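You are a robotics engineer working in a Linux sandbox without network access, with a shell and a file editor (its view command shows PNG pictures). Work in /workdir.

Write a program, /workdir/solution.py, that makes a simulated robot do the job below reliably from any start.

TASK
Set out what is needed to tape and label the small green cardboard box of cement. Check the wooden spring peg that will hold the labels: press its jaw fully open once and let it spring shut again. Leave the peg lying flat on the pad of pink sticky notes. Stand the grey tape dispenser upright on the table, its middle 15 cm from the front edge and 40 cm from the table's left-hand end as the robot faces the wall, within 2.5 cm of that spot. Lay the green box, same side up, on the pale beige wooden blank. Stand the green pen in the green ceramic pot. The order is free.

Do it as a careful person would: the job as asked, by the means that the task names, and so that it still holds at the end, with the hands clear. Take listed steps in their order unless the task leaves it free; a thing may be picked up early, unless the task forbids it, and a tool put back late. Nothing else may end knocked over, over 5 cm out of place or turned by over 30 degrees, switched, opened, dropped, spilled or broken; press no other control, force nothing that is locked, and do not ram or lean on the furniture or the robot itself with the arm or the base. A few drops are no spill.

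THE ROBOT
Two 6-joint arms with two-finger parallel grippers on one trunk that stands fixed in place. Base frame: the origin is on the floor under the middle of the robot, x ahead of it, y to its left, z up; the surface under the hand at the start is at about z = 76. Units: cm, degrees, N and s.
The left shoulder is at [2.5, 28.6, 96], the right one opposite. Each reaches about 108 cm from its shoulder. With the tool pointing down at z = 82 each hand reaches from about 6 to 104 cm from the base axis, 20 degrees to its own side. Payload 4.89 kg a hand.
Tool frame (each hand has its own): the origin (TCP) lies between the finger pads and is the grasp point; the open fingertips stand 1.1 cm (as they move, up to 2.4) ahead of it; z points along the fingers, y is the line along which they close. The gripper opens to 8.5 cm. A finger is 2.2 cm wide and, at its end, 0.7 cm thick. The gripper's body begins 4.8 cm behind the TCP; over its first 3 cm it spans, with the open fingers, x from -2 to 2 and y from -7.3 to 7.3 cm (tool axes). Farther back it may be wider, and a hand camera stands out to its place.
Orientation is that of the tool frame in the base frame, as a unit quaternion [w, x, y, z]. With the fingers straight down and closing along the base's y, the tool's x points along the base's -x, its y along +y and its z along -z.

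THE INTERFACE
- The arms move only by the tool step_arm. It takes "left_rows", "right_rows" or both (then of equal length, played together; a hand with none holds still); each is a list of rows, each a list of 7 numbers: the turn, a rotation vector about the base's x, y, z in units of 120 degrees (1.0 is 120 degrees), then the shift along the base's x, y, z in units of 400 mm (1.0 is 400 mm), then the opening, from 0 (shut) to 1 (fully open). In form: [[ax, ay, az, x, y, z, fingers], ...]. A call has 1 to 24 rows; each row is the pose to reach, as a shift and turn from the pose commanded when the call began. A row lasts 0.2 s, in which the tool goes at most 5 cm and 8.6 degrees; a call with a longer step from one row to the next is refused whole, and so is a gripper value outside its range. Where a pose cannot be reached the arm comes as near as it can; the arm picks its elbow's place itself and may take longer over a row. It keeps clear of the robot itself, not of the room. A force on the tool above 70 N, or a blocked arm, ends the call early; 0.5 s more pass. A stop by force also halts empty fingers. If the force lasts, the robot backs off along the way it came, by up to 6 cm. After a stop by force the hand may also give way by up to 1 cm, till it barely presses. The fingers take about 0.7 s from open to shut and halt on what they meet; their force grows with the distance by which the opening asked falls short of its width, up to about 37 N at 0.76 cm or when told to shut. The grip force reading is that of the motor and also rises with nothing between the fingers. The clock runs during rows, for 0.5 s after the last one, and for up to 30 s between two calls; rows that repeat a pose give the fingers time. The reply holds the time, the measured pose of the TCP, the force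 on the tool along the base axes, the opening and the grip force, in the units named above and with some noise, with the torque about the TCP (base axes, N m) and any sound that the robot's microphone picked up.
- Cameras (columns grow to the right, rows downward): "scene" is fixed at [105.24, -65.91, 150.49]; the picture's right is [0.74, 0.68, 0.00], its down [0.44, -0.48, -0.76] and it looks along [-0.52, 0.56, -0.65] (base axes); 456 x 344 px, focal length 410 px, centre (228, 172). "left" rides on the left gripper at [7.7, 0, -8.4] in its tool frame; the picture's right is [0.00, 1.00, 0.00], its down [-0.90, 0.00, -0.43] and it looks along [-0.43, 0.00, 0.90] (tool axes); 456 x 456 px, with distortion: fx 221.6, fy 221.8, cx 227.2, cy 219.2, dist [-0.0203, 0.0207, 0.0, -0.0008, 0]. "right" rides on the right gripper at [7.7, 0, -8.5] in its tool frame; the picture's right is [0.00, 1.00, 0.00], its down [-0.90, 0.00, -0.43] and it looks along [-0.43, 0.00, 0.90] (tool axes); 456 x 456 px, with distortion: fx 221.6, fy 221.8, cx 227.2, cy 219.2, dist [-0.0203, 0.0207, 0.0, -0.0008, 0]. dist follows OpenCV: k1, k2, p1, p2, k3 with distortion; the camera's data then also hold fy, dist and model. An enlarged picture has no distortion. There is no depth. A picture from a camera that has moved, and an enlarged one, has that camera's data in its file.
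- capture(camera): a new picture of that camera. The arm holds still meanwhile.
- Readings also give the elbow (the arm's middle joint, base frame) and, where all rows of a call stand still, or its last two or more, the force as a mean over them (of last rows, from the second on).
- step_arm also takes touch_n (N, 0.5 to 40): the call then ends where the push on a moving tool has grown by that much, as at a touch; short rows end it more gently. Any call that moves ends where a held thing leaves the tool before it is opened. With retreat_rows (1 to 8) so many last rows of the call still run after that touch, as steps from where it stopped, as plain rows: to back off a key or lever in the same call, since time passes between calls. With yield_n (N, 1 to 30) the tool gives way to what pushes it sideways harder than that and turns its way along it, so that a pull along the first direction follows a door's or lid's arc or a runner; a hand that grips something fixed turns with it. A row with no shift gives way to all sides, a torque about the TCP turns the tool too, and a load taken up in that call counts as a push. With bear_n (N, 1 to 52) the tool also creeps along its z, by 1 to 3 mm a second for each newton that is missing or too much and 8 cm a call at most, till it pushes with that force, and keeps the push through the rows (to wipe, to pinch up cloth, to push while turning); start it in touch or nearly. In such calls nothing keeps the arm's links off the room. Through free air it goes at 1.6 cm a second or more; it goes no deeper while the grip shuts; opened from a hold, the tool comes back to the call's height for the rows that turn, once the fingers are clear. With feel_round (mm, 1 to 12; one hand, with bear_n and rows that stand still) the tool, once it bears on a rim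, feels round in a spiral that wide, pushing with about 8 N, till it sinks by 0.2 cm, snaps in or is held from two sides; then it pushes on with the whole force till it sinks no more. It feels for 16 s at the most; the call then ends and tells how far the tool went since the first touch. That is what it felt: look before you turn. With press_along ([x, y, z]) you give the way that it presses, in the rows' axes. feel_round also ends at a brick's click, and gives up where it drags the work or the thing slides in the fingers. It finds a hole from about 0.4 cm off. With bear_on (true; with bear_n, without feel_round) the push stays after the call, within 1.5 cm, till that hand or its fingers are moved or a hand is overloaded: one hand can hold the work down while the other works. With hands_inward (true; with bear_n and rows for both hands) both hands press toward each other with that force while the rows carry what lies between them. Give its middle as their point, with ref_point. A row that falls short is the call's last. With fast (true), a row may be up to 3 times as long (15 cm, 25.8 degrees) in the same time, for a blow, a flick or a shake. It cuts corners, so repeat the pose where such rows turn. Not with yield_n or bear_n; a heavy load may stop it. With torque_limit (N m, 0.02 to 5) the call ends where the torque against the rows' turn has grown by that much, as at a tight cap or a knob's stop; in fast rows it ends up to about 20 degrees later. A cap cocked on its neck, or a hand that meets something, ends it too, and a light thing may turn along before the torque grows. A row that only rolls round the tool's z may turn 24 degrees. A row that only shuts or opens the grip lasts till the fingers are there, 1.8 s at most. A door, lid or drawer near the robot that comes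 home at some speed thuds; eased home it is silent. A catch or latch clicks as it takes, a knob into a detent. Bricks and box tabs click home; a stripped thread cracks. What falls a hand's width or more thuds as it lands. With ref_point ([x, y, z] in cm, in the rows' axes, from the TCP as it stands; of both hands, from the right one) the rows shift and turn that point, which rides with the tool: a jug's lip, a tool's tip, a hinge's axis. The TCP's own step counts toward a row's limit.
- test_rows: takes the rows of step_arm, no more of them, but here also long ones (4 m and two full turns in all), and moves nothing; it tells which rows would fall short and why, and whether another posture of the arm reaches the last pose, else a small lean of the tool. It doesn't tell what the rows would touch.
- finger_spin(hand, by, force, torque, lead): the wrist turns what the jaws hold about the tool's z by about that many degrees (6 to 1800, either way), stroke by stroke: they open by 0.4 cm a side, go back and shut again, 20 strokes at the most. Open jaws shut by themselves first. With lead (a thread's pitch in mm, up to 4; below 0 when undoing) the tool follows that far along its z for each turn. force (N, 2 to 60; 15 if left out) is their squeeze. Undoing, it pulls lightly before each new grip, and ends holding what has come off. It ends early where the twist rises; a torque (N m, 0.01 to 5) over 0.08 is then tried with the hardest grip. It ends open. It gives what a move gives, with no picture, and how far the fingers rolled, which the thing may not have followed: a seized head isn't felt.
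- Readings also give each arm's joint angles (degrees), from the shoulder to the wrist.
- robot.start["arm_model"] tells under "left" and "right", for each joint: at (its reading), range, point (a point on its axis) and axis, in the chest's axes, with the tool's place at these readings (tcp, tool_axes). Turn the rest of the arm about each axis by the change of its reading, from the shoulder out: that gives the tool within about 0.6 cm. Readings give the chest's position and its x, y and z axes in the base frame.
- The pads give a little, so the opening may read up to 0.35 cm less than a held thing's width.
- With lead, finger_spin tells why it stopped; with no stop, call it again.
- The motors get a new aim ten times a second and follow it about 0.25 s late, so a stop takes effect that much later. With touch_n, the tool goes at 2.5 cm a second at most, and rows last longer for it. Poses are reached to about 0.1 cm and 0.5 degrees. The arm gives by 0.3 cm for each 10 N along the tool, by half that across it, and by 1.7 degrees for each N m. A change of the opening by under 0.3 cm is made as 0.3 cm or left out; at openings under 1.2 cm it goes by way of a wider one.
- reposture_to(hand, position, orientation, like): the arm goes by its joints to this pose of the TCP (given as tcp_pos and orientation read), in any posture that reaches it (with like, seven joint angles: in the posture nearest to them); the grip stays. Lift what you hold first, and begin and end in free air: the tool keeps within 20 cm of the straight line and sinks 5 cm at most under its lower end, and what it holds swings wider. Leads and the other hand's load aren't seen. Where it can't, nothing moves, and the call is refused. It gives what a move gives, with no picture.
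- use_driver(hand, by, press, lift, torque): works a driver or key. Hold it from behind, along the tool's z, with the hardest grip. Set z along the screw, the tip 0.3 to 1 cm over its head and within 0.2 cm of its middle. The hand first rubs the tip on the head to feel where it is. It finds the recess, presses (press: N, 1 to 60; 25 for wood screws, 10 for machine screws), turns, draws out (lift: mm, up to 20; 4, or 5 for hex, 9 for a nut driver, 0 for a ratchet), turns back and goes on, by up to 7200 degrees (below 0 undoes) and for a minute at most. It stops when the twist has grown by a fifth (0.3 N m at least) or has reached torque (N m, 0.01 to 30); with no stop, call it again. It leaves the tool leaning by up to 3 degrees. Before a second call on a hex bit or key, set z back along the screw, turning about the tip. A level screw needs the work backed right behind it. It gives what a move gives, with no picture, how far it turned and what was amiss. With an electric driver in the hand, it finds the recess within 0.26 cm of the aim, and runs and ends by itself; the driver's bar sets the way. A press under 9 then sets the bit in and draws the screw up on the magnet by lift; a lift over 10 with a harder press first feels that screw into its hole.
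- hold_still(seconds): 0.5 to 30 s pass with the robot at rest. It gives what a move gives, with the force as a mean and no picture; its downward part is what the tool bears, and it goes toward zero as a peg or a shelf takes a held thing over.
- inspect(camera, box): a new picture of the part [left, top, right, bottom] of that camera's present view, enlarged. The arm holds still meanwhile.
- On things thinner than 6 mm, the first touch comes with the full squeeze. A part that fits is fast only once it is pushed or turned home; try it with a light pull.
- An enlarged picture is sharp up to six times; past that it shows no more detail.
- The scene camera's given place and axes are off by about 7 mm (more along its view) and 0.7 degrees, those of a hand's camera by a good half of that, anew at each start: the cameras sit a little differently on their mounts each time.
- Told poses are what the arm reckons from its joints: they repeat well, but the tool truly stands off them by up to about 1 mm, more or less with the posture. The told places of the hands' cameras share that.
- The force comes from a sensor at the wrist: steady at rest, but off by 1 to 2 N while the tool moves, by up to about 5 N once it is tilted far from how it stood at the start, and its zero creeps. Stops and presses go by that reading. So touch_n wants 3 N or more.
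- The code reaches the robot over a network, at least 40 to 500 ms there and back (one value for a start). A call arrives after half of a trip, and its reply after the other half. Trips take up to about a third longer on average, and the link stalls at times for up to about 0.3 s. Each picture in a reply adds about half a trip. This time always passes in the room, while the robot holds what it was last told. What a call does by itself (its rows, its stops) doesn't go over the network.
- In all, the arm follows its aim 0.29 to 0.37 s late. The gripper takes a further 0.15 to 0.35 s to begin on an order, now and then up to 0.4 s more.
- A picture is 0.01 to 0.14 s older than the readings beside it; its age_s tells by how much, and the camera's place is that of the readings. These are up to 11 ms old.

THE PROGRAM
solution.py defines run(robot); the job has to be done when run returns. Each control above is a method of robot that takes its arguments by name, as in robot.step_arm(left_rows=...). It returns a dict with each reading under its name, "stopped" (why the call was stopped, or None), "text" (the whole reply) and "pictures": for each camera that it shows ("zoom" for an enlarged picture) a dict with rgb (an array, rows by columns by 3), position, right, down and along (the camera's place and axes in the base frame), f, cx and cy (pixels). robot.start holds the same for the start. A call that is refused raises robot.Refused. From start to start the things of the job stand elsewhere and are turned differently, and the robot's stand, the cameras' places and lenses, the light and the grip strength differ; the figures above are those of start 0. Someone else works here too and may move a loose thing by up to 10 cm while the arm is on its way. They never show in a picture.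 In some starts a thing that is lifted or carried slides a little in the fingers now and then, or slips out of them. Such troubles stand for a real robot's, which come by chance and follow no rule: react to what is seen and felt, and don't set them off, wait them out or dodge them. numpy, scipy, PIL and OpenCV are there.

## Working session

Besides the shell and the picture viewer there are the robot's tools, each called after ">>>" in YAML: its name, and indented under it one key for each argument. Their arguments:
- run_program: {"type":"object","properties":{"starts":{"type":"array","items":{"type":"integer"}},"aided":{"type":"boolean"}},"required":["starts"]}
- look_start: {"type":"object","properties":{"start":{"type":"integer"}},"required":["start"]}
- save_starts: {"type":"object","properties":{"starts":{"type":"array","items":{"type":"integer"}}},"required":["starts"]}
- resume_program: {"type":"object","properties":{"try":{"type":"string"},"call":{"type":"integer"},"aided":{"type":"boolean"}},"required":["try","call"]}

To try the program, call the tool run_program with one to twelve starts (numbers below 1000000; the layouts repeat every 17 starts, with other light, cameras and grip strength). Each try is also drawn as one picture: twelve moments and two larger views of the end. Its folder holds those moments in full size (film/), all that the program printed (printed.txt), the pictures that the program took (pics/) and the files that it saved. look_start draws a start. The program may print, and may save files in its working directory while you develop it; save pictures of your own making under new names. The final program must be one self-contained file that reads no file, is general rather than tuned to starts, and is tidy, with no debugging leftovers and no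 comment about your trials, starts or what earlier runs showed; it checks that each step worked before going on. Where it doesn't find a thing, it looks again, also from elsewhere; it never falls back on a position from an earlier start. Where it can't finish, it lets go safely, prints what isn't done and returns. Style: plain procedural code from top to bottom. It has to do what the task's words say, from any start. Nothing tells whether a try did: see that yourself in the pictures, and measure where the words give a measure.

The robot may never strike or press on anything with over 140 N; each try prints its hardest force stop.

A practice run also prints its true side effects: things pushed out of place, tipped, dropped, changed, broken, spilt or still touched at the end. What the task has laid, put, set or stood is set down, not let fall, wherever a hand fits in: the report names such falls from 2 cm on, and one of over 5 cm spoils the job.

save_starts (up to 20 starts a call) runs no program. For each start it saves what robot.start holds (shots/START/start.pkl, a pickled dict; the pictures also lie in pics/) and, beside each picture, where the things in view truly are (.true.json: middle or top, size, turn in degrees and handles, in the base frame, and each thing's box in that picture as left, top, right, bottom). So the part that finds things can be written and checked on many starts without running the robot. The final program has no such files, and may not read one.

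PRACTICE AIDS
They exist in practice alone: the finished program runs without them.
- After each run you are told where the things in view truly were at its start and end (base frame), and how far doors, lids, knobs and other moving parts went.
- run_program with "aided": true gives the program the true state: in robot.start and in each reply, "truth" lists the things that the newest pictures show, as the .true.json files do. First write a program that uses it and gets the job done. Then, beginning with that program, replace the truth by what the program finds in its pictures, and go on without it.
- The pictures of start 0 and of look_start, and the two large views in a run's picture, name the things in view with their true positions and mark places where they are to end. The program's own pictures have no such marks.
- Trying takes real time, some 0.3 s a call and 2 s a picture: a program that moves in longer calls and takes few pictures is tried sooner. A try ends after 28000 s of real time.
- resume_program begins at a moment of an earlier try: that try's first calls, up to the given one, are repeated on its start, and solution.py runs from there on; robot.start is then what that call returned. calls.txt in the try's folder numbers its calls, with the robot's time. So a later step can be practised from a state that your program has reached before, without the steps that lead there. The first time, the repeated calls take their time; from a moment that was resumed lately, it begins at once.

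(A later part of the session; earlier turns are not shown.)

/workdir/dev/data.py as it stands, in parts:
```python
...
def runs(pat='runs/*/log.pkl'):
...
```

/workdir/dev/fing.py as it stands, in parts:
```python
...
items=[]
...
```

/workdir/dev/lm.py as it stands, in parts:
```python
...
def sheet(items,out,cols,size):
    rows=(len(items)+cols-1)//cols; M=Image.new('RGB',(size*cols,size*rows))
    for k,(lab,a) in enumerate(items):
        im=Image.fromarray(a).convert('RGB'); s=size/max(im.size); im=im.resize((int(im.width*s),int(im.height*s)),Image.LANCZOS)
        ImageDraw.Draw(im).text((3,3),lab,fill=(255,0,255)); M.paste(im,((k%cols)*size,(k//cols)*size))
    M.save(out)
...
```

```bash
cd /workdir; cat dev/a_plan.py dev/a_truth.py dev/a_job.py
```

```text
SIZE = {"peg": (7.2, 1.0, 1.2), "pad": (7.6, 7.6, 1.0), "dispenser": (15.0, 5.8, 7.2), "box": (10.4, 2.2, 4.6),
        "blank": (8.0, 5.6, 0.6), "pen": (14.2, 1.1, 1.1), "pot": (6.6, 6.6, 7.5)}
# opening on the way in, height of the fingertips over the thing's foot
GRIP = {"peg": (3.0, 0.2), "dispenser": (8.5, 1.3), "box": (4.6, 0.4), "pen": (3.0, 0.15)}
PEN_LEAN = 18.0
POT_FLOOR = 0.8


def block_points(size, spacing=0.7):
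    ticks = [np.linspace(-s / 2, s / 2, math.ceil(s / spacing) + 1) for s in size]
    points = np.stack(np.meshgrid(*ticks), -1).reshape(-1, 3)
    points = points[(np.abs(points) >= np.array(size) / 2 - 1e-6).any(1)]
    return points + [0.0, 0.0, size[2] / 2]


def solid_points(name, spacing=0.7):
    points = block_points(SIZE[name], spacing)
    if name == "pot":
        radius = np.linalg.norm(points[:, :2], axis=1, keepdims=True)
        points[:, :2] *= np.minimum(1.0, SIZE["pot"][0] / 2 / np.maximum(radius, 1e-6))
    if name == "dispenser":
        points[:, 2] = np.minimum(points[:, 2], np.where(np.abs(points[:, 1]) < 1.5, 7.2, 6.0))
    return points


def obstacles(*ignored):
    clouds = [state["clutter"]]
    for name, place in state["places"].items():
        if name == "pen" and state["pen potted"]:
            clouds.append(block_points((8.0, 8.0, 15.0), 1.5) + state["places"]["pot"][:3])
        elif name not in ignored:
            clouds.append(solid_points(name) @ turned(place[3]).T + place[:3])
    return cKDTree(np.vstack(clouds))


def hand_spheres(opening):
    """Spheres [x, y, z, radius] in the tool frame that cover fingers, gripper, camera and wrist."""
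    half, tip = opening / 2, tip_reach(opening)
    knuckle = 5.4 + 0.11 * opening
    finger = [(half + 0.35, tip - 0.4, 0.4), (half + 0.5, tip - 1.3, 0.5), (half + 0.6, tip - 2.3, 0.6),
              (half + 0.7, tip - 3.4, 0.7), (half + 1.5, tip - 4.4, 0.9), (half + 2.3, tip - 5.2, 1.0),
              ((half + 2.3 + knuckle) / 2, tip / 2 - 6.3, 1.0), (knuckle, -7.2, 1.1), (knuckle, -9.0, 1.1)]
    spheres = [(x, side * y, z, r) for y, z, r in finger for side in (-1, 1) for x in (-0.75, 0.75)]
    spheres += [(0.0, y, -7.0, 2.2) for y in (-2.0, 2.0)]
    spheres += [(0.0, 0.0, z, 4.4) for z in (-11.0, -15.0, -19.0)] + [(0.0, 0.0, -24.2, 6.0)]
    spheres += [(8.4, 0.0, -9.8, 2.8), (5.0, 0.0, -11.5, 2.0), (-5.0, 0.0, -8.8, 2.2)]
    return np.array(spheres)


def clearance(tree, spheres, poses):
    centres = np.vstack([spheres[:, :3] @ tool_axes(pose).T + pose[:3] for pose in poses])
    distance = tree.query(centres, distance_upper_bound=10.0)[0]
    return min(4.0, float((distance - np.tile(spheres[:, 3], len(poses))).min()))


def crowding(gap):
    return max(0.0, 2.0 - gap) ** 2 * 4.0


def stance_cost(hand, tree, spheres, pose, lift):
    """How awkward it is to come down to a pose from above; infinite out of reach."""
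    if not (in_reach(hand, pose) and in_reach(hand, raised(pose, lift))):
        return math.inf
    gap = clearance(tree, spheres, [raised(pose, dz) for dz in (0.0, 1.5, 3.0, 5.0)])
    return crowding(gap) + abs(wrap(unwound(hand, pose)[3] - arm_bearing(hand, pose[:3]))) / 180.0


def grips(name):
    """Every way to take a thing: its cost, the tool's pose and the thing's foot in the tool frame."""
    place = state["places"][name]
    if name == "pen":
        choices = [(flip, pitch, along, flip / 180.0 + abs(pitch - 25.0) / 20.0)
                   for flip in (0.0, 180.0) for pitch in (25.0, 15.0) for along in (2.6,)]
    else:
        choices = [(flip, pitch, 0.0, abs(pitch) / 8.0)
                   for flip in (0.0, 180.0) for pitch in (0.0, -10.0, 10.0, -20.0, 20.0, -30.0, 30.0)
                   if name != "dispenser" or abs(pitch) < 15.0]
    for flip, pitch, along, cost in choices:
        yaw = place[3] + flip
        height = GRIP[name][1] + 1.1 * abs(math.sin(math.radians(pitch)))
        tips = place[:3] + along * heading(yaw) + [0.0, 0.0, height]
        pose = tool_pose([0.0, 0.0, tip_reach(SIZE[name][1])], tips, yaw, pitch)
        yield cost, pose, {"name": name, "foot": (place[:3] - pose[:3]) @ tool_axes(pose), "pitch": pitch}


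def load_spheres(hold):
    points = solid_points(hold["name"], 1.5) @ turned(0.0, 180.0 + hold["pitch"]) + hold["foot"]
    return np.column_stack([points, np.zeros(len(points))])


def drops(hold, goal):
    """Every way to set a held thing down at a goal: its cost and the tool's pose."""
    if hold["name"] == "pen" and goal["on"] == "pot":
        level = turned(0.0, 180.0 + hold["pitch"])
        low_end = hold["foot"] + np.array([-SIZE["pen"][0] / 2, 0.0, SIZE["pen"][2] / 2]) @ level
        for yaw in np.arange(-180.0, 180.0, 15.0):
            floor = goal["at"] + 1.0 * heading(yaw)
            yield 0.0, tool_pose(low_end, floor, yaw, hold["pitch"] - 90.0 + PEN_LEAN)
        return
    for cost, yaw in goal["yaws"]:
        for flip in (0.0, 180.0):
            yield cost, tool_pose(hold["foot"], goal["at"], yaw + flip, hold["pitch"])


def goal_of(name):
    places = state["places"]
    if name == "dispenser":
        yaws = [(abs(turn) / 15.0, places[name][3] + turn) for turn in np.arange(-90.0, 90.0, 15.0)]
        return {"on": None, "at": state["spot"], "yaws": yaws}
    base = {"peg": "pad", "box": "blank", "pen": "pot"}[name]
    height = POT_FLOOR if base == "pot" else SIZE[base][2]
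    turns = {"pad": [(0.0, turn) for turn in np.arange(0.0, 180.0, 22.5)],
             "blank": [(abs(turn) / 10.0, turn) for turn in np.arange(-90.0, 90.0, 15.0)], "pot": []}[base]
    return {"on": base, "at": places[base][:3] + [0.0, 0.0, height],
            "yaws": [(cost, places[base][3] + turn) for cost, turn in turns]}


def best_drop(hand, hold, goal, start, tree):
    name = hold["name"]
    spheres = np.vstack([hand_spheres(GRIP[name][0]), load_spheres(hold)])
    start = unwound(hand, start)
    options = [(cost + stance_cost(hand, tree, spheres, pose, 10.0) + abs(unwound(hand, pose)[3] - start[3]) / 120.0, pose)
               for cost, pose in drops(hold, goal)]
    return min(options, key=lambda option: option[0])


def plan_transfer(name, goal, hands=HANDS):
    """The cheapest hand and grip that reach both the thing and its goal."""
    at_start, at_goal = obstacles(name, state["under"].get(name)), obstacles(name, goal["on"])
    spheres = hand_spheres(GRIP[name][0])
    best = (math.inf, None, None, None)
    for cost, pose, hold in grips(name):
        for hand in hands:
            total = cost + stance_cost(hand, at_start, spheres, pose, 10.0) + (hand != state["busy hand"]) * 0.7
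            if total < best[0]:
                total += best_drop(hand, hold, goal, pose, at_goal)[0]
                if total < best[0]:
                    best = (total, hand, pose, hold)
    return best


def plan_carry(hand, hold, start, end, tree):
    """Waypoints that take a load from one pose to above another, no higher than the things between ask."""
    spheres = np.vstack([hand_spheres(SIZE[hold["name"]][1]), load_spheres(hold)])
    start, end = unwound(hand, start), unwound(hand, end)
    across = np.array([start[1] - end[1], end[0] - start[0], 0.0, 0.0, 0.0])
    across /= max(np.linalg.norm(across), 1e-6)
    for lift in np.arange(0.0, 20.0, 1.0):
        z = max(start[2], end[2]) + lift
        a, b = raised(start, z - start[2]), raised(end, z - end[2])
        wanted = min(1.5, clearance(tree, spheres, [a, b]) - 0.1) if lift else 1.5
        for detour in (0.0, 6.0, -6.0, 12.0, -12.0):
            chain = [a, (a + b) / 2 + detour * across, b]
            path = between(chain, 1.5, 8.0)
            if clearance(tree, spheres, path) >= max(wanted, 1.0) and all(in_reach(hand, pose) for pose in path[::2]):
                return chain
    raise Setback("there is no free way to carry it")

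import pickle
TRUE = {"peg": "spring peg", "pad": "sticky notes", "dispenser": "tape dispenser", "box": "cement box", "blank": "wood blank", "pen": "pen", "pot": "stick pot"}
LOG = []
SEEN = {}
def dump():
    pickle.dump(LOG, open("log.pkl", "wb"))
def absorb(truth):
    for t in truth:
        if t["name"] == "table front":
            state["spot"] = np.array([t["top"][0] - 13 + 15, t["top"][1] + 80 - 40, TABLE_Z]); state["tf"] = t["top"]
    for t in truth:
        if t["name"] == "wood blank" and "tf" in state and abs(t["centre"][0] - state["tf"][0] - 17) < 0.3 and abs(t["centre"][1] - state["tf"][1] - 46) < 0.3:
            continue
        for k, v in TRUE.items():
            if t["name"] == v: SEEN[k] = t
        if t["name"] not in TRUE.values() and "size" in t and "centre" in t and "foot_top_z" in t and t["size"][0] < 30:
            state.setdefault("other", {})[t["name"] + str(round(t["centre"][1]))] = t
def shot(hand, tag, name=None):
    r = state["robot"].capture(camera=hand)
    LOG.append(dict(tag=tag, name=name, hand=hand, pic=r["pictures"][hand], truth=r["truth"], pose=pose_of(hand), opening=reading(hand, "grip_width"), clock=state["readings"]["clock"], held=state["held"]))
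    absorb(r["truth"])
    return r
def place_of(name):
    t = SEEN[name]
    return np.array([t["centre"][0], t["centre"][1], t["foot_top_z"][0], t["yaw"] + (180 if name == "pen" else 0)], float)
def survey():
    absorb(state["robot"].start["truth"])
    for x, y, pitch in [(40, 44, 0), (58, 44, 0), (76, 42, -10), (76, 14, -10), (58, 14, 0), (40, 14, 0)]:
        sweep({"left": [x, y, TABLE_Z + 32, 0, pitch], "right": [x, y - 56, TABLE_Z + 32, 0, pitch]})
        for hand in HANDS: shot(hand, "survey")
    state["places"] = {k: place_of(k) for k in TRUE}
    pts = [block_points(t["size"]) @ turned(t["yaw"]).T + [*t["centre"][:2], t["foot_top_z"][0]] for t in state.get("other", {}).values()]
    pts.append(block_points((6.5, 9.5, 3.2)) + [state["tf"][0] + 27, state["tf"][1] + 37, TABLE_Z])
    state["clutter"] = np.vstack(pts)
def look(hand, name, tag="hover"):
    if tag != "again":
        r = shot(hand, tag, name)
        if tag == "side":
            z = state["robot"].inspect(camera=hand, box=[127, 90, 327, 290]); LOG.append(dict(LOG[-1], tag="zoom", pic=z["pictures"]["zoom"]))
    new = place_of(name); old = state["places"][name]; t = SEEN[name]
    if tag == "held":
        pose = pose_of(hand); h = state["held"]
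        expect = h["foot"] + np.array([0, 0, t["size"][2] / 2]) @ turned(0.0, 180.0 + h["pitch"])
        print("  in hand", name, ((np.array(t["centre"]) - pose[:3]) @ tool_axes(pose) - expect).round(2), "tilt", t["tilt"], "of", round(abs(pose[4] - h["pitch"])), "w", reading(hand, "grip_width"))
        return True
    if tag in ("placed", "lost"):
        print("  ", tag, name, t["centre"], t["yaw"], "tilt", t["tilt"], state["readings"]["clock"])
    elif np.abs(new[:2] - old[:2]).max() > 0.6:
        print("  MOVED", name, tag, old.round(1), new.round(1), state["readings"]["clock"])
    if tag in ("low", "pressed"): return True
    state["places"][name] = new
    return True


def hover_over(name, pose):
    """The pose straight above a grasp from which the thing is looked at."""
    return raised(pose, state["places"][name][2] + SIZE[name][2] + 7.0 - pose[2])


def has_moved(before, after):
    return np.linalg.norm(after[:2] - before[:2]) > 1.5 or abs(wrap(2 * (after[3] - before[3]))) > 24.0


def take(name, goal):
    for _ in range(5):
        cost, hand, pose, hold = plan_transfer(name, goal)
        if hand is None:
            raise Setback("no hand reaches both it and its goal")
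        print("plan", name, hand, round(cost, 2), pose.round(1))
        state["busy hand"] = hand
        before = state["places"][name]
        travel(hand, hover_over(name, pose))
        if look(hand, name) and not has_moved(before, state["places"][name]):
            break
    else:
        raise Setback("it is not where it was seen")
    _, pose, hold = min(grips(name), key=lambda grip: np.abs(wrap(grip[1][3:] - pose[3:])).sum())
    state["opening"][hand] = GRIP[name][0]
    above = raised(pose, min(SIZE[name][2], 5.0) + 0.5)
    move(hand, hover_over(name, pose), hover_over(name, pose), above, stride=2.5)
    look(hand, name, "low")
    if move(hand, pose, stride=0.5, touch_n=5.0) and pose_of(hand)[2] > pose[2] + 0.4:
        raise Setback("the fingers met something on the way down")
    width = set_opening(hand, 0.0)
    if abs(width - SIZE[name][1] + 0.1) > 0.5:
        raise Setback(f"the fingers closed to {width:.1f} cm")
    return hand, hold


def transfer(name):
    goal = goal_of(name)
    hand, hold = take(name, goal)
    state["held"] = hold
    potting = goal["on"] == "pot"
    for _ in range(4):
        start = pose_of(hand)
        cost, end = best_drop(hand, hold, goal, start, obstacles(name, goal["on"]))
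        if cost == math.inf:
            raise Setback("its goal is out of reach")
        lead = 2.5 * np.array([0.0, 0.0, 1.0, 0.0, 0.0])
        if potting:
            lead = np.array([*(8.5 * (np.array([0.0, 0.0, 1.0]) - math.tan(math.radians(PEN_LEAN)) * heading(end[3]))), 0.0, 0.0])
        chain = plan_carry(hand, hold, raised(start, 2.0), end + lead, obstacles(name))
        print("carry", name, round(cost, 2), [c.round(1).tolist() for c in chain])
        move(hand, *chain, stride=3.0)
        look(hand, name, "held")
        if goal["on"] is None:
            break
        before = state["places"][goal["on"]]
        look(hand, goal["on"], "again")
        goal = goal_of(name)
        if not has_moved(before, state["places"][goal["on"]]):
            break
    end = min((pose for _, pose in drops(hold, goal)), key=lambda pose: np.abs(wrap(pose[3:] - end[3:])).sum())
    move(hand, end + lead * (1.0 if potting else 0.6), stride=2.5)
    touched = move(hand, end - lead / lead[2] * 0.8, stride=0.4, touch_n=4.0)
    print("set down", name, touched, (pose_of(hand) - end).round(2))
    set_opening(hand, GRIP[name][0])
    state["held"] = None
    pose = pose_of(hand)
    if potting:
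        back = np.array([*(-5.0 * tool_axes(pose)[:, 2]), 0.0, 0.0])
        move(hand, pose + back, raised(pose + back, 6.0), stride=2.5)
        state["pen potted"] = True
    else:
        move(hand, raised(pose, SIZE[name][2] + 5.0), stride=2.5)
        state["under"][name] = goal["on"]
        set_opening(hand, FULL_OPENING)
    look(hand, name, "placed")


def test_peg():
    for _ in range(4):
        place = state["places"]["peg"]
        tree = obstacles("peg", state["under"].get("peg"))
        options = []
        for hand in HANDS:
            for turn in (90.0, -90.0):
                pose = tool_pose([0.0, 0.0, tip_reach(0.0)], place[:3] + [0.0, 0.0, 0.4], place[3] + turn, 0.0)
                options.append((stance_cost(hand, tree, hand_spheres(0.0), pose, 10.0) + (hand == "left") * 1.5, hand, pose))
        _, hand, pose = min(options, key=lambda option: option[0])
        state["busy hand"] = hand
        travel(hand, hover_over("peg", pose) - np.array([*(4.0 * heading(pose[3])), 0.0, 0.0]))
        if look(hand, "peg", "side") and not has_moved(place, state["places"]["peg"]):
            break
    place = state["places"]["peg"]
    tail = place[:3] - 3.45 * heading(place[3]) + [0.0, 0.0, SIZE["peg"][2]]
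    pose = tool_pose([0.0, 0.0, tip_reach(0.0)], tail, pose[3], 0.0)
    state["opening"][hand] = 0.0
    move(hand, raised(pose, 5.0), raised(pose, 5.0), raised(pose, 0.8), stride=2.0)
    look(hand, "peg", "low")
    rest = reading(hand, "contact_force")[2]
    for depth in (1.3, 0.7, 0.35):
        send({hand: [np.array([0, 0, 0, 0, 0, -depth * f]) for f in (0.33, 0.67, 1.0, 1.0, 1.0)]})
        print("press", round(pose[2] - pose_of(hand)[2], 2), round(reading(hand, "contact_force")[2] - rest, 1))
    look(hand, "peg", "pressed")
    move(hand, raised(pose, 5.0))


def run(robot):
    state.update({"robot": robot, "readings": robot.start, "opening": dict.fromkeys(HANDS, FULL_OPENING),
                  "places": {}, "under": {}, "pen potted": False, "busy hand": "right", "held": None})
    try:
        survey()
        test_peg()
        for name in ("peg", "dispenser", "box", "pen"):
            for attempt in range(3):
                try:
                    transfer(name)
                    break
                except Setback as trouble:
                    print("SETBACK", name, trouble, state["readings"]["clock"])
                    hand = state["busy hand"]
                    set_opening(hand, max(GRIP[name][0], reading(hand, "grip_width")))
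                    rise(hand)
                    set_opening(hand, FULL_OPENING)
                    look(hand, name, "lost")
        for hand in HANDS:
            rise(hand)
    finally:
        dump()
```

```bash
cd /workdir; cat dev/data.py dev/lm.py dev/cs.py dev/fake.py dev/fing.py; python -c "
import pickle
s=pickle.load(open('shots/3/start.pkl','rb'));print(s.keys());print({k:(v if k!='rgb' else v.shape) for k,v in s['pictures']['left'].items()})
l=pickle.load(open('runs/007_start20/log.pkl','rb'))
for e in l: print(e['tag'],e['name'],e['hand'],e['pose'].round(1),e['opening'])
for t in l[3]['truth']: print(t)
"; nproc; free -g
```

```text
import pickle,glob,numpy as np
TRUE = {"peg": "spring peg", "pad": "sticky notes", "dispenser": "tape dispenser", "box": "cement box", "blank": "wood blank", "pen": "pen", "pot": "stick pot"}
def runs(pat='runs/*/log.pkl'):
    for f in sorted(glob.glob('/workdir/'+pat)):
        L=pickle.load(open(f,'rb'))
        if not L or 'name' not in L[0] or not L[0].get('truth'): continue
        tf=[t for e in L for t in e['truth'] if t['name']=='table front'][0]['top']
        for e in L:
            e['tf']=tf; e['T']={}
            for t in e['truth']:
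                if t['name']=='wood blank' and abs(t['centre'][0]-tf[0]-17)<0.3 and abs(t['centre'][1]-tf[1]-46)<0.3: continue
                for k,v in TRUE.items():
                    if t['name']==v and 'centre' in t:
                        e['T'][k]=np.array([*t['centre'][:2],t['foot_top_z'][0],t['yaw']+(180 if k=='pen' else 0),t['tilt']])
        yield f.split('/')[-2],L
import pickle,sys,numpy as np
from PIL import Image, ImageDraw
def sheet(items,out,cols,size):
    rows=(len(items)+cols-1)//cols; M=Image.new('RGB',(size*cols,size*rows))
    for k,(lab,a) in enumerate(items):
        im=Image.fromarray(a).convert('RGB'); s=size/max(im.size); im=im.resize((int(im.width*s),int(im.height*s)),Image.LANCZOS)
        ImageDraw.Draw(im).text((3,3),lab,fill=(255,0,255)); M.paste(im,((k%cols)*size,(k//cols)*size))
    M.save(out)
if __name__=='__main__':
    L=pickle.load(open(sys.argv[1]+'/log.pkl','rb'))
    sheet([(f"{i} {e['name']} {e['tag']}",e['pic']['rgb']) for i,e in enumerate(L) if e['tag']!='survey'],'out/a.png',5,300)
import sys; sys.path.insert(0,'dev')
from data import *
import cv2,math
def proj(p,P):
    d=P-p['position']; z=d@p['along']; x=d@p['right']/z; y=d@p['down']/z
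    if 'dist' in p:
        k=p['dist']; r=x*x+y*y; s=1+k[0]*r+k[1]*r*r; x,y=x*s+k[3]*(r+2*x*x),y*s+2*k[3]*x*y
    return np.stack([p['cx']+p['f']*x,p['cy']+p.get('fy',p['f'])*y],-1)
R={}
for name,L in runs():
    for e in L:
        if e['tag'] not in('survey','hover','side'): continue
        p=e['pic']; im=np.log(cv2.GaussianBlur(p['rgb'].astype(np.float32),(0,0),0.8)+6)
        F=np.dstack([im[...,0]-im[...,1],im[...,2]-im[...,1],im[...,1]])
        m=(F[...,0]>0.03)&(F[...,0]<0.45)&(F[...,1]<-0.4)&(F[...,2]>3.5)
        ref=np.median(F[m],0); R.setdefault('ref',[]).append(ref); F=F-ref
        def add(k,pl,pts,peak=None):
            c,s=math.cos(math.radians(pl[3])),math.sin(math.radians(pl[3]))
            P=np.array(pts,float)@np.array([[c,s,0],[-s,c,0],[0,0,1]])+pl[:3]
            uv=proj(p,P).round().astype(int)
            if (uv<3).any() or (uv[:,0]>452).any() or (uv[:,1]>240).any() or np.linalg.norm(P[0]-p['position'])>52: return
            v=F[uv[:,1],uv[:,0]]
            R.setdefault(k,[]).append(np.median(v,0) if peak is None else v[np.argmax(v@peak)])
        T=e['T']; tf=e['tf']
        lat=np.arange(-.7,.71,.1)
        if 'peg' in T: add('peg',T['peg'],[(0,y,1.2) for y in lat],[1,1,.5]); add('nearpeg',T['peg'],[(0,2,0),(0,-2,0),(2,2,0)])
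        if 'pad' in T: add('pad',T['pad'],[(2,2,1),(-2,2,1),(2,-2,1)])
        if 'blank' in T: add('blank',T['blank'],[(2,1,.6),(-2,1,.6),(0,-1,.6)])
        if 'pen' in T: add('pen',T['pen'],[(2,y,.55) for y in lat],[-1,0,0]); add('grip',T['pen'],[(-4,y,.55) for y in lat],[0,0,-1])
        if 'box' in T: add('box+',T['box'],[(3,0,2.2),(2,0,2.2),(4,0,2.2)]); add('box-',T['box'],[(-3,0,2.2),(-3.5,0,2.2),(-4,0,2.2)])
        if 'pot' in T: add('pot',T['pot'],[(1,0,7.5),(0,1,7.5),(-1,0,7.5)]); add('potwall',T['pot'],[(1,0,2),(0,1,2),(-1,0,2),(0,-1,2)])
        if 'dispenser' in T: add('disp',T['dispenser'],[(0,2.2,2.5),(0,-2.2,2.5),(6.5,0,2),(-6.5,2,3),(-6.5,-2,3)]); add('tape',T['dispenser'],[(0,0,6.5),(2,0,7),(-2,0,6.3)])
        o=np.array([tf[0]-53,tf[1]+20,76,0])
        add('paper',o,[(72,-30,0),(73,-28,0),(72,-15,0)]); add('sponge',o,[(80,17,3.2),(81,17,3.2),(80,19,3.2)]); add('dark',o,[(70,26,.6),(70,28,.6),(70,24,.6)])
        add('cloth',o,[(76,49,0),(73,49,0),(79,52,0)]); add('stain',o,[(81,30,0),(80.5,29,0),(80,30,0)]); add('floor',o,[(34,0,0),(35,3,0),(33,-3,0)]); add('floorL',o,[(50,66,0),(47,67,0),(52,65,0)])
        for q in [(44,30),(44,-10),(60,45),(50,-55)]: add('wood',o,[(*q,0)])
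np.set_printoptions(precision=2,suppress=True,linewidth=200)
for k,v in R.items():
    q=np.percentile(np.array(v),[2,15,50,85,98],axis=0).T; print(f'{k:8}{len(v):4} a',q[0],'b',q[1],'l',q[2])
# kinematic dry run: no physics, checks row limits and catches crashes
import sys,json,glob,pickle,numpy as np,runpy,time,os
from scipy.spatial.transform import Rotation as Rot
class Fake:
    class Refused(Exception): pass
    def __init__(s,n):
        s.start=pickle.load(open(f'/workdir/shots/{n}/start.pkl','rb')); T={}
        for f in glob.glob(f'/workdir/shots/{n}/pics/*.true.json'):
            for t in json.load(open(f))['things']: T[(t['name'],str(t.get('centre')))]=t
        s.truth=list(T.values()); s.start['truth']=s.truth; s.r=dict(s.start)
    def step_arm(s,fast=False,touch_n=None,**k):
        for h in('left','right'):
            rows=k.get(h+'_rows')
            if not rows: continue
            assert len(rows)<=24
            a=np.array([[0]*7]+rows,float); m=3 if fast else 1
            assert np.linalg.norm(np.diff(a[:,3:6],axis=0),axis=1).max()*40<=5*m
            R=Rot.from_rotvec(a[:,:3]*120,degrees=True); assert np.degrees((R[1:]*R[:-1].inv()).magnitude()).max()<=8.6*m
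            q=s.r[h+'_orientation']; q=(R[-1]*Rot.from_quat([*q[1:],q[0]])).as_quat()
            s.r[h+'_orientation']=[q[3],*q[:3]]; s.r[h+'_tcp_pos']=list(np.array(s.r[h+'_tcp_pos'])+a[-1,3:6]*40)
            w=a[-1,6]*8.5
            if w==0:
                p=np.array(s.r[h+'_tcp_pos'])
                if s.r[h+'_grip_width']>2.9 and len(rows)==1: w=min([t for t in s.truth if t['name'] in('pen','spring peg','cement box','tape dispenser')],key=lambda t:np.linalg.norm(p[:2]-t['centre'][:2]))['size'][1]
                else: w=s.r[h+'_grip_width']
            s.r[h+'_grip_width']=w; n=len(rows)
        s.r['clock']+=n*0.2+0.6
        return dict(s.r)
    def capture(s,camera): return dict(pictures={camera:None},truth=s.truth)
    def inspect(s,camera,box): return dict(pictures={'zoom':None},truth=s.truth)
os.chdir('/tmp')
for n in map(int,sys.argv[1:]):
    t=time.time(); f=Fake(n); print('=====',n); runpy.run_path('/workdir/solution.py')['run'](f); print('clock',round(f.r['clock']),'cpu',round(time.time()-t))
import sys; sys.path.insert(0,'dev')
from data import *
from lm import sheet
import cv2
items=[]
for name,L in list(runs())[:4]:
    for h in ('left','right'):
        ims=[e['pic']['rgb'] for e in L if e['tag']=='survey' and e['hand']==h]
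        mx=np.max([i[...,0] for i in ims],0); 
        y=np.max([i[...,0].astype(int)-i[...,2] for i in ims],0).clip(0,127).astype(np.uint8)*2
        items.append((name+h,np.vstack([mx[235:335,110:350],y[235:335,110:350]])))
sheet(items,'out/a.png',4,400)
for name,L in runs():
    p=L[0]['pic'];q=L[1]['pic']; print(name,p['f'],p['cx'],p['cy'],p['dist'],q['f'],q['cx'],q['cy'],L[0]['opening'])
dict_keys(['stopped', 'text', 'clock', 'left_tcp_pos', 'left_orientation', 'left_contact_force', 'left_moment', 'left_grip_width', 'left_gripper_force', 'left_joint angles', 'left_elbow', 'right_tcp_pos', 'right_orientation', 'right_contact_force', 'right_moment', 'right_grip_width', 'right_gripper_force', 'right_joint angles', 'right_elbow', 'chest position', 'chest axes', 'pictures', 'arm_model'])
{'position': array([ 54.63,  39.77, 113.9 ]), 'right': array([ 4.e-04,  1.e+00, -6.e-04]), 'down': array([ 9.028e-01, -1.000e-04,  4.300e-01]), 'along': array([ 4.300e-01, -7.000e-04, -9.028e-01]), 'f': 221.6, 'cx': 227.2, 'cy': 219.2, 'fy': 221.8, 'dist': array([-0.0203,  0.0207,  0.    , -0.0008,  0.    ]), 'model': 'radial', 'age_s': 0.131, 'rgb': (456, 456, 3)}
survey None left [ 4.00e+01  4.39e+01  1.08e+02 -0.00e+00 -1.00e-01] 8.53
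survey None right [ 40.  -12.1 108.   -0.    0. ] 8.53
survey None left [ 57.9  44.1 108.1  -0.    0. ] 8.53
survey None right [ 57.9 -11.9 108.   -0.    0. ] 8.53
survey None left [ 7.60e+01  4.20e+01  1.08e+02  1.00e-01 -9.80e+00] 8.53
survey None right [ 76. -14. 108.  -0. -10.] 8.53
survey None left [ 7.61e+01  1.41e+01  1.08e+02  1.00e-01 -9.80e+00] 8.53
survey None right [ 76. -42. 108.  -0. -10.] 8.53
survey None left [ 5.81e+01  1.39e+01  1.08e+02 -1.00e-01 -3.00e-01] 8.53
survey None right [ 58.2 -42.  108.   -0.   -0.2] 8.53
survey None left [ 4.000e+01  1.400e+01  1.079e+02 -1.000e-01 -3.000e-01] 8.53
survey None right [ 40.  -42.  107.9   0.   -0.3] 8.53
side peg right [ 65.3  -3.5  84.3 -41.1   0.2] 8.53
zoom peg right [ 65.3  -3.5  84.3 -41.1   0.2] 8.53
low peg right [ 66.1  -8.7  80.4 -40.6   0. ] 0.0
pressed peg right [ 66.1  -8.7  78.4 -40.6   0. ] 0.0
hover peg right [68.4 -6.1 84.2 48.8  0.1] 8.53
hover peg right [63.1 -5.4 84.2 60.9 -0.1] 8.53
low peg right [63.1 -5.5 80.3 60.8  0. ] 3.04
held peg right [ 50.8 -38.2  82.   54.4   0.3] 0.96
placed peg right [ 50.8 -38.2  85.8  54.4  -0.3] 8.53
hover dispenser right [56.7  7.4 90.2 90.  -0.3] 8.53
low dispenser right [56.8  7.3 84.7 90.1  0.2] 8.53
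held dispenser right [60.  30.  82.7 90.  -0.2] 5.8
placed dispenser right [60.  30.  91.5 90.   0.1] 8.53
{'name': 'peg jaw', 'centre': [68.8, -5.6, 76.9], 'moves': 'turns', 'axis': [0.75, -0.66, 0.0], 'pivot': [68.3, -6.3, 76.6], 'now': -0.0, 'shut_open': [0.0, 14.0]}
{'name': 'spring peg', 'centre': [68.4, -6.1, 76.3], 'size': [7.2, 1.0, 0.6], 'yaw': 49.0, 'tilt': 0, 'foot_top_z': [76.0, 76.6]}
{'name': 'sticky notes', 'centre': [50.8, -38.2, 76.5], 'size': [7.6, 7.6, 1.0], 'yaw': 167.0, 'tilt': 0, 'foot_top_z': [76.0, 77.0]}
{'name': 'tape dispenser', 'centre': [56.8, 7.3, 79.6], 'size': [15.0, 5.8, 7.2], 'yaw': -90.0, 'tilt': 0, 'foot_top_z': [76.0, 83.2]}
{'name': 'table front', 'top': [58.0, -10.0, 76.0], 'size': [152.0, 23.0], 'yaw': -90.0}
{'name': 'pen', 'centre': [62.4, 18.2, 76.5], 'size': [14.2, 1.2, 1.0], 'yaw': 169.0, 'tilt': 0, 'foot_top_z': [76.0, 77.0]}
{'name': 'stick pot', 'centre': [76.2, 14.0, 79.7], 'size': [6.6, 6.6, 7.5], 'yaw': -99.0, 'tilt': 0, 'foot_top_z': [76.0, 83.5]}
{'name': 'cement box', 'centre': [87.3, 5.3, 78.3], 'size': [10.4, 2.2, 4.6], 'yaw': -107.0, 'tilt': 0, 'foot_top_z': [76.0, 80.6]}
{'name': 'wood blank', 'centre': [75.0, 25.0, 76.3], 'size': [8.0, 5.6, 0.6], 'yaw': -87.0, 'tilt': 0, 'foot_top_z': [76.0, 76.6]}
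{'name': 'wood blank', 'centre': [75.0, 36.0, 76.3], 'size': [8.0, 5.6, 0.6], 'yaw': -94.0, 'tilt': 0, 'foot_top_z': [76.0, 76.6]}
{'name': 'polishing cloth', 'centre': [81.0, 59.0, 76.1], 'corners': [[88.4, 53.1, 76.1], [86.8, 66.8, 76.1], [73.2, 65.3, 76.1], [74.6, 51.5, 76.1]], 'top_z': 76.5, 'own_corners': [[73.2, 65.3, 76.1], [74.6, 51.5, 76.1], [88.4, 53.1, 76.1], [86.8, 66.8, 76.1]], 'lies_open': 0.96}
{'name': 'spoon brooch', 'centre': [87.7, -11.8, 77.0], 'size': [8.2, 17.5, 2.0], 'yaw': -90.0, 'tilt': 0, 'foot_top_z': [76.0, 78.0]}
{'name': 'paper sheet', 'centre': [88.0, -10.2, 76.0], 'corners': [[102.0, -28.0, 76.0], [102.0, 7.6, 76.0], [74.1, 7.6, 76.0], [74.1, -28.0, 76.0]], 'top_z': 76.0, 'own_corners': [[74.1, 7.6, 76.0], [74.1, -28.0, 76.0], [102.0, -28.0, 76.0], [102.0, 7.6, 76.0]], 'lies_open': 1.0}
{'name': 'crystal cluster', 'centre': [87.4, -4.0, 76.5], 'size': [3.6, 2.7, 0.9], 'yaw': -90.0, 'tilt': 0, 'foot_top_z': [76.0, 77.0]}
{'name': 'sponge', 'centre': [85.0, 27.0, 77.6], 'corners': [[88.7, 23.1, 76.3], [87.2, 31.9, 76.3], [81.3, 30.9, 76.3], [82.8, 22.1, 77.7]], 'top_z': 79.2}
2
               total        used        free      shared  buff/cache   available
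Mem:               3           0           3           0           0           3
Swap:              0           0           0
```

```bash
cd /workdir; python - <<'E'
import sys; sys.path.insert(0,'dev')
import pickle
from lm import sheet
l=pickle.load(open('runs/007_start20/log.pkl','rb'))
import numpy as np, cv2
ims=[e['pic']['rgb'] for e in l if e['tag']=='survey']
rows=[np.hstack(ims[i:i+4]) for i in (0,4,8)]
cv2.imwrite('out/a.png',np.vstack(rows)[:,:,::-1])
E
```

```text
(no output)
```

View /workdir/out/a.png

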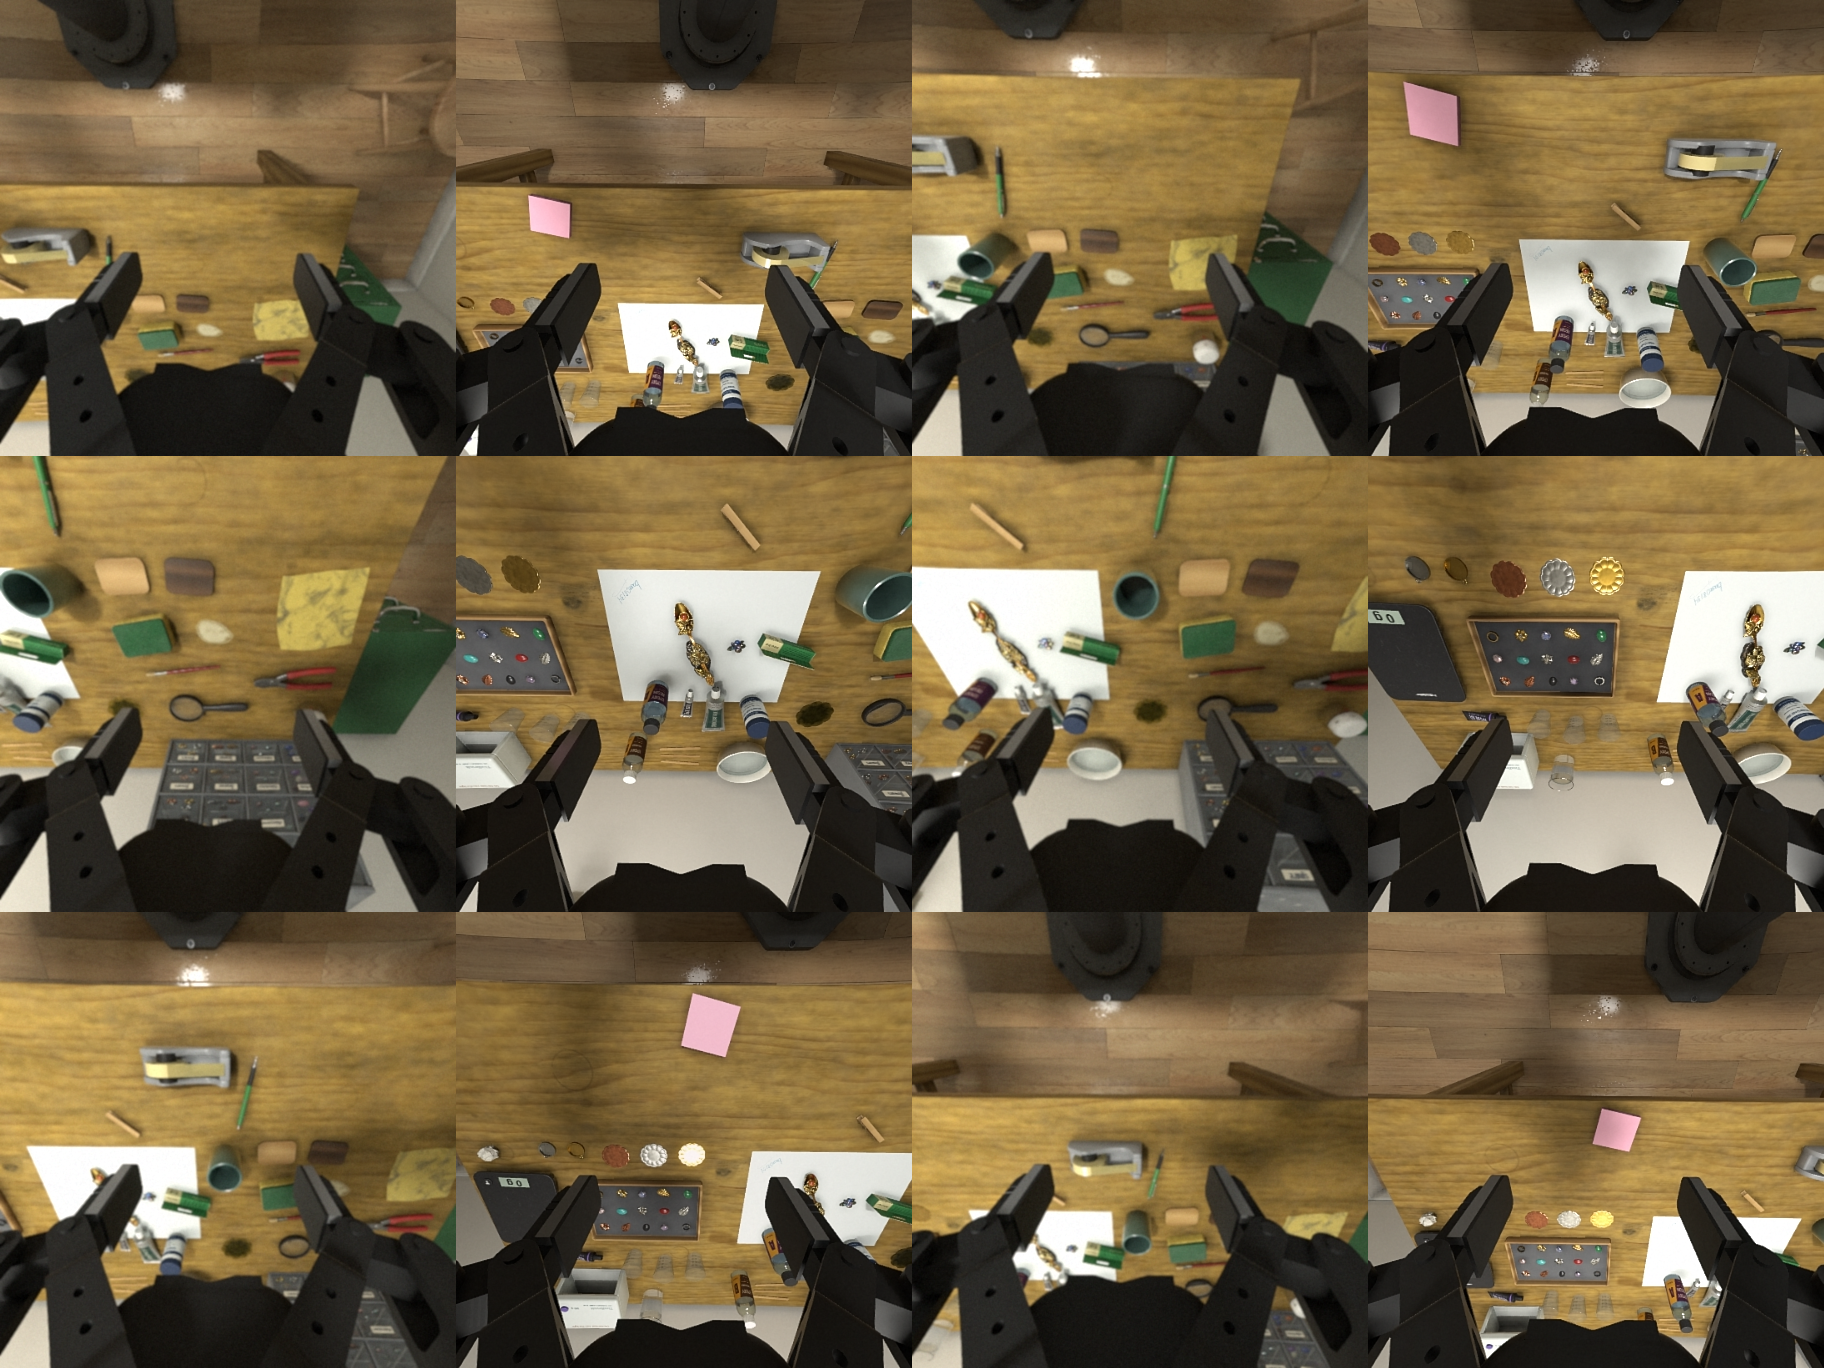

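```bash
cd /workdir; cat > dev/cal0.py <<'E'
import sys; sys.path.insert(0,'dev')
from data import *
from lm import sheet
import cv2,itertools
def projt(P,h):
    cam=np.array([7.7,0,-8.45]); right=np.array([0,1.,0]); down=np.array([-.9028,0,-.43]); al=np.array([-.43,0,.9028])
    d=P-cam; z=d@al; x=d@right/z; y=d@down/z; r=x*x+y*y; s=1-0.0203*r+0.0207*r*r
    return np.stack([227.2+221.6*x*s,219.2+221.8*y*s],-1)
items=[]
for name,L in list(runs())[3:5]:
    for h in ('right',):
        ims=[e['pic']['rgb'] for e in L if e['tag']=='survey' and e['hand']==h]
        mx=np.max(ims,0)
        im=cv2.resize(np.clip(mx.astype(float)*2,0,255).astype(np.uint8)[235:456],None,fx=3,fy=3,interpolation=cv2.INTER_CUBIC)
        for s in(-1,1):
            for P in itertools.product((-1.1,1.1),(s*4.265,s*4.965),(1.08,-2.7)):
                u,v=(projt(np.array(P),h)-[0,235]+.5)*3
                cv2.circle(im,(int(u),int(v)),3,(255,0,0),-1)
        items.append(im)
cv2.imwrite('out/a.png',np.vstack(items)[:,:,::-1])
E
python dev/cal0.py
```

```text
(no output)
```

View /workdir/out/a.png

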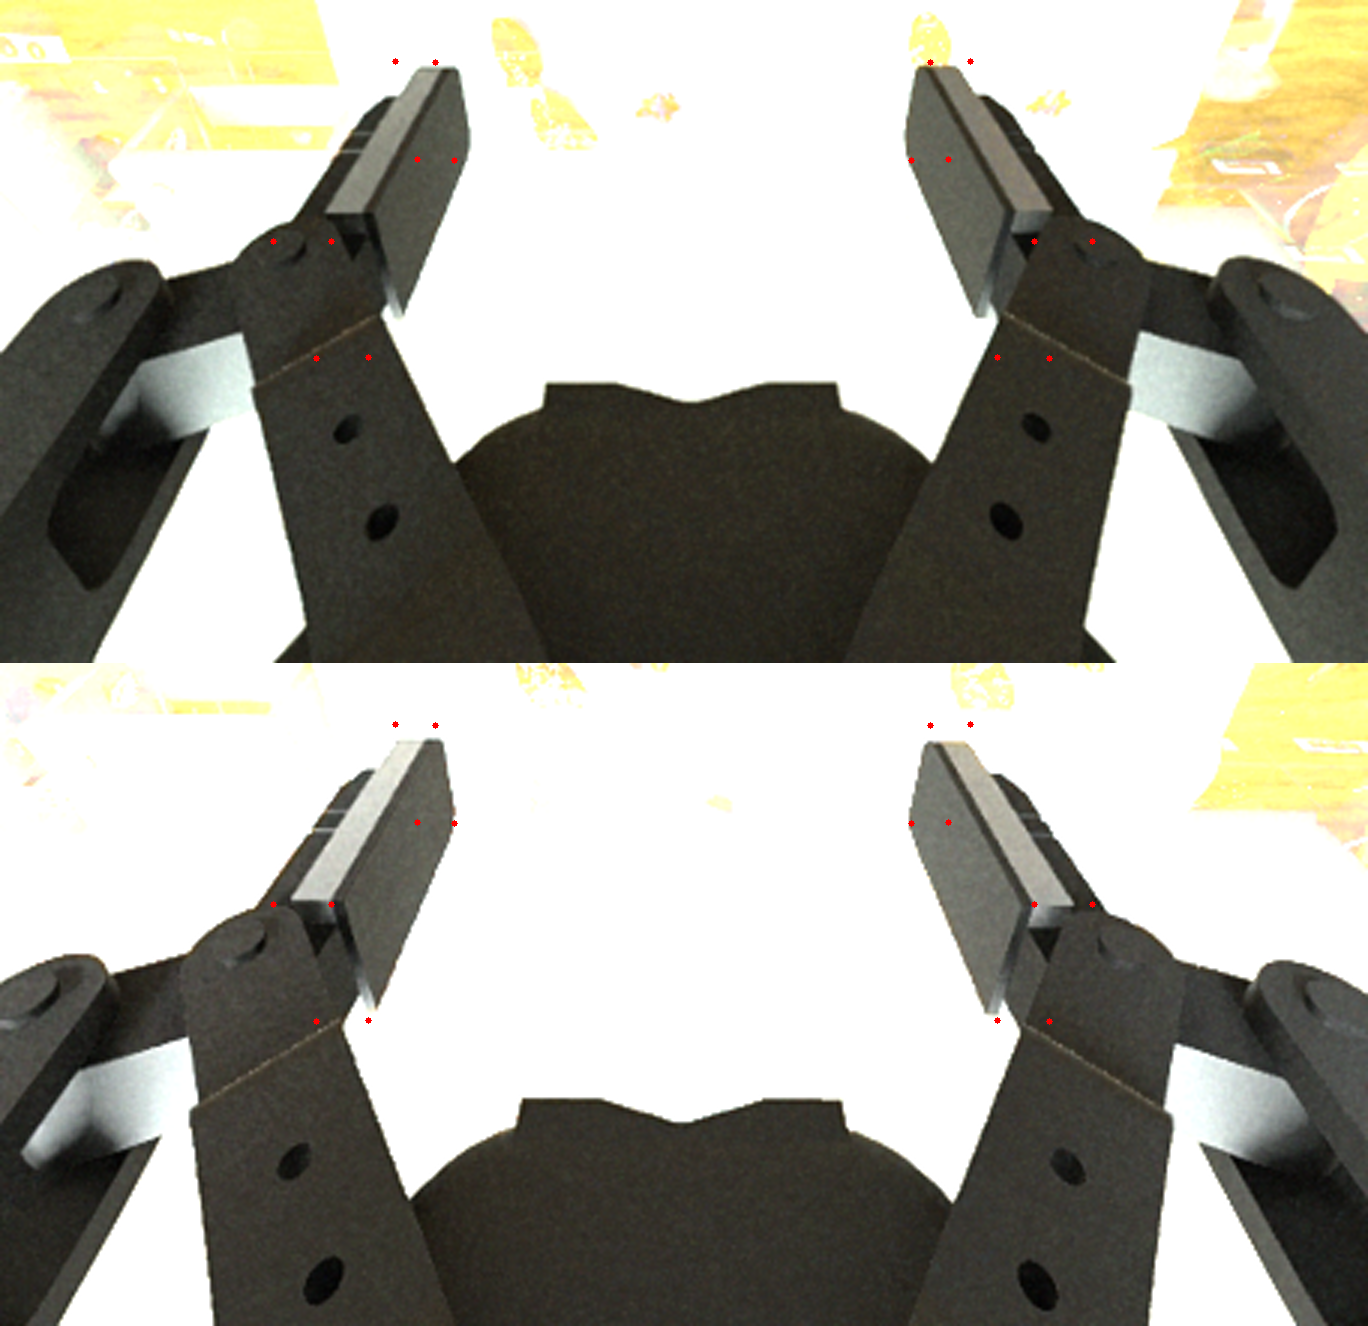

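```bash
cd /workdir; python - <<'E'
import sys; sys.path.insert(0,'dev')
from data import *
from lm import sheet
import cv2
items=[]
for name,L in runs():
    for e in L:
        if e['tag']=='hover' and e['name'] in('box','dispenser','pen') and len([i for i in items if i[0].endswith(e['name'])])<5 and not any(i[0]==name[4:]+' '+e['name'] for i in items):
            items.append((name[4:]+' '+e['name'],e['pic']['rgb'][90:350,98:358]))
items.sort(key=lambda i:i[0].split()[1])
sheet(items,'out/a.png',5,330)
for name,L in list(runs())[:3]:
    for h in('left','right'):
        o=[]
        for e in L:
            if e['hand']!=h: continue
            im=np.log(cv2.GaussianBlur(e['pic']['rgb'].astype(np.float32),(0,0),0.8)+6)
            F=np.dstack([im[...,0]-im[...,1],im[...,2]-im[...,1],im[...,1]])
            m=(F[...,0]>0.03)&(F[...,0]<0.45)&(F[...,1]<-0.4)&(F[...,2]>3.5)
            o.append(np.median(F[m],0))
        o=np.array(o); print(name,h,len(o),o.min(0).round(2),o.max(0).round(2))
E
```

```text
006_start1 left 14 [ 0.19 -0.56  4.48] [ 0.2  -0.51  4.96]
006_start1 right 18 [ 0.18 -0.59  4.12] [ 0.2  -0.53  4.64]
007_start19 left 18 [ 0.17 -0.61  4.22] [ 0.18 -0.55  4.75]
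007_start19 right 14 [ 0.24 -0.61  4.39] [ 0.25 -0.57  4.71]
007_start20 left 6 [ 0.21 -0.6   4.75] [ 0.22 -0.58  4.91]
007_start20 right 19 [ 0.22 -0.59  4.65] [ 0.22 -0.56  4.9 ]
```

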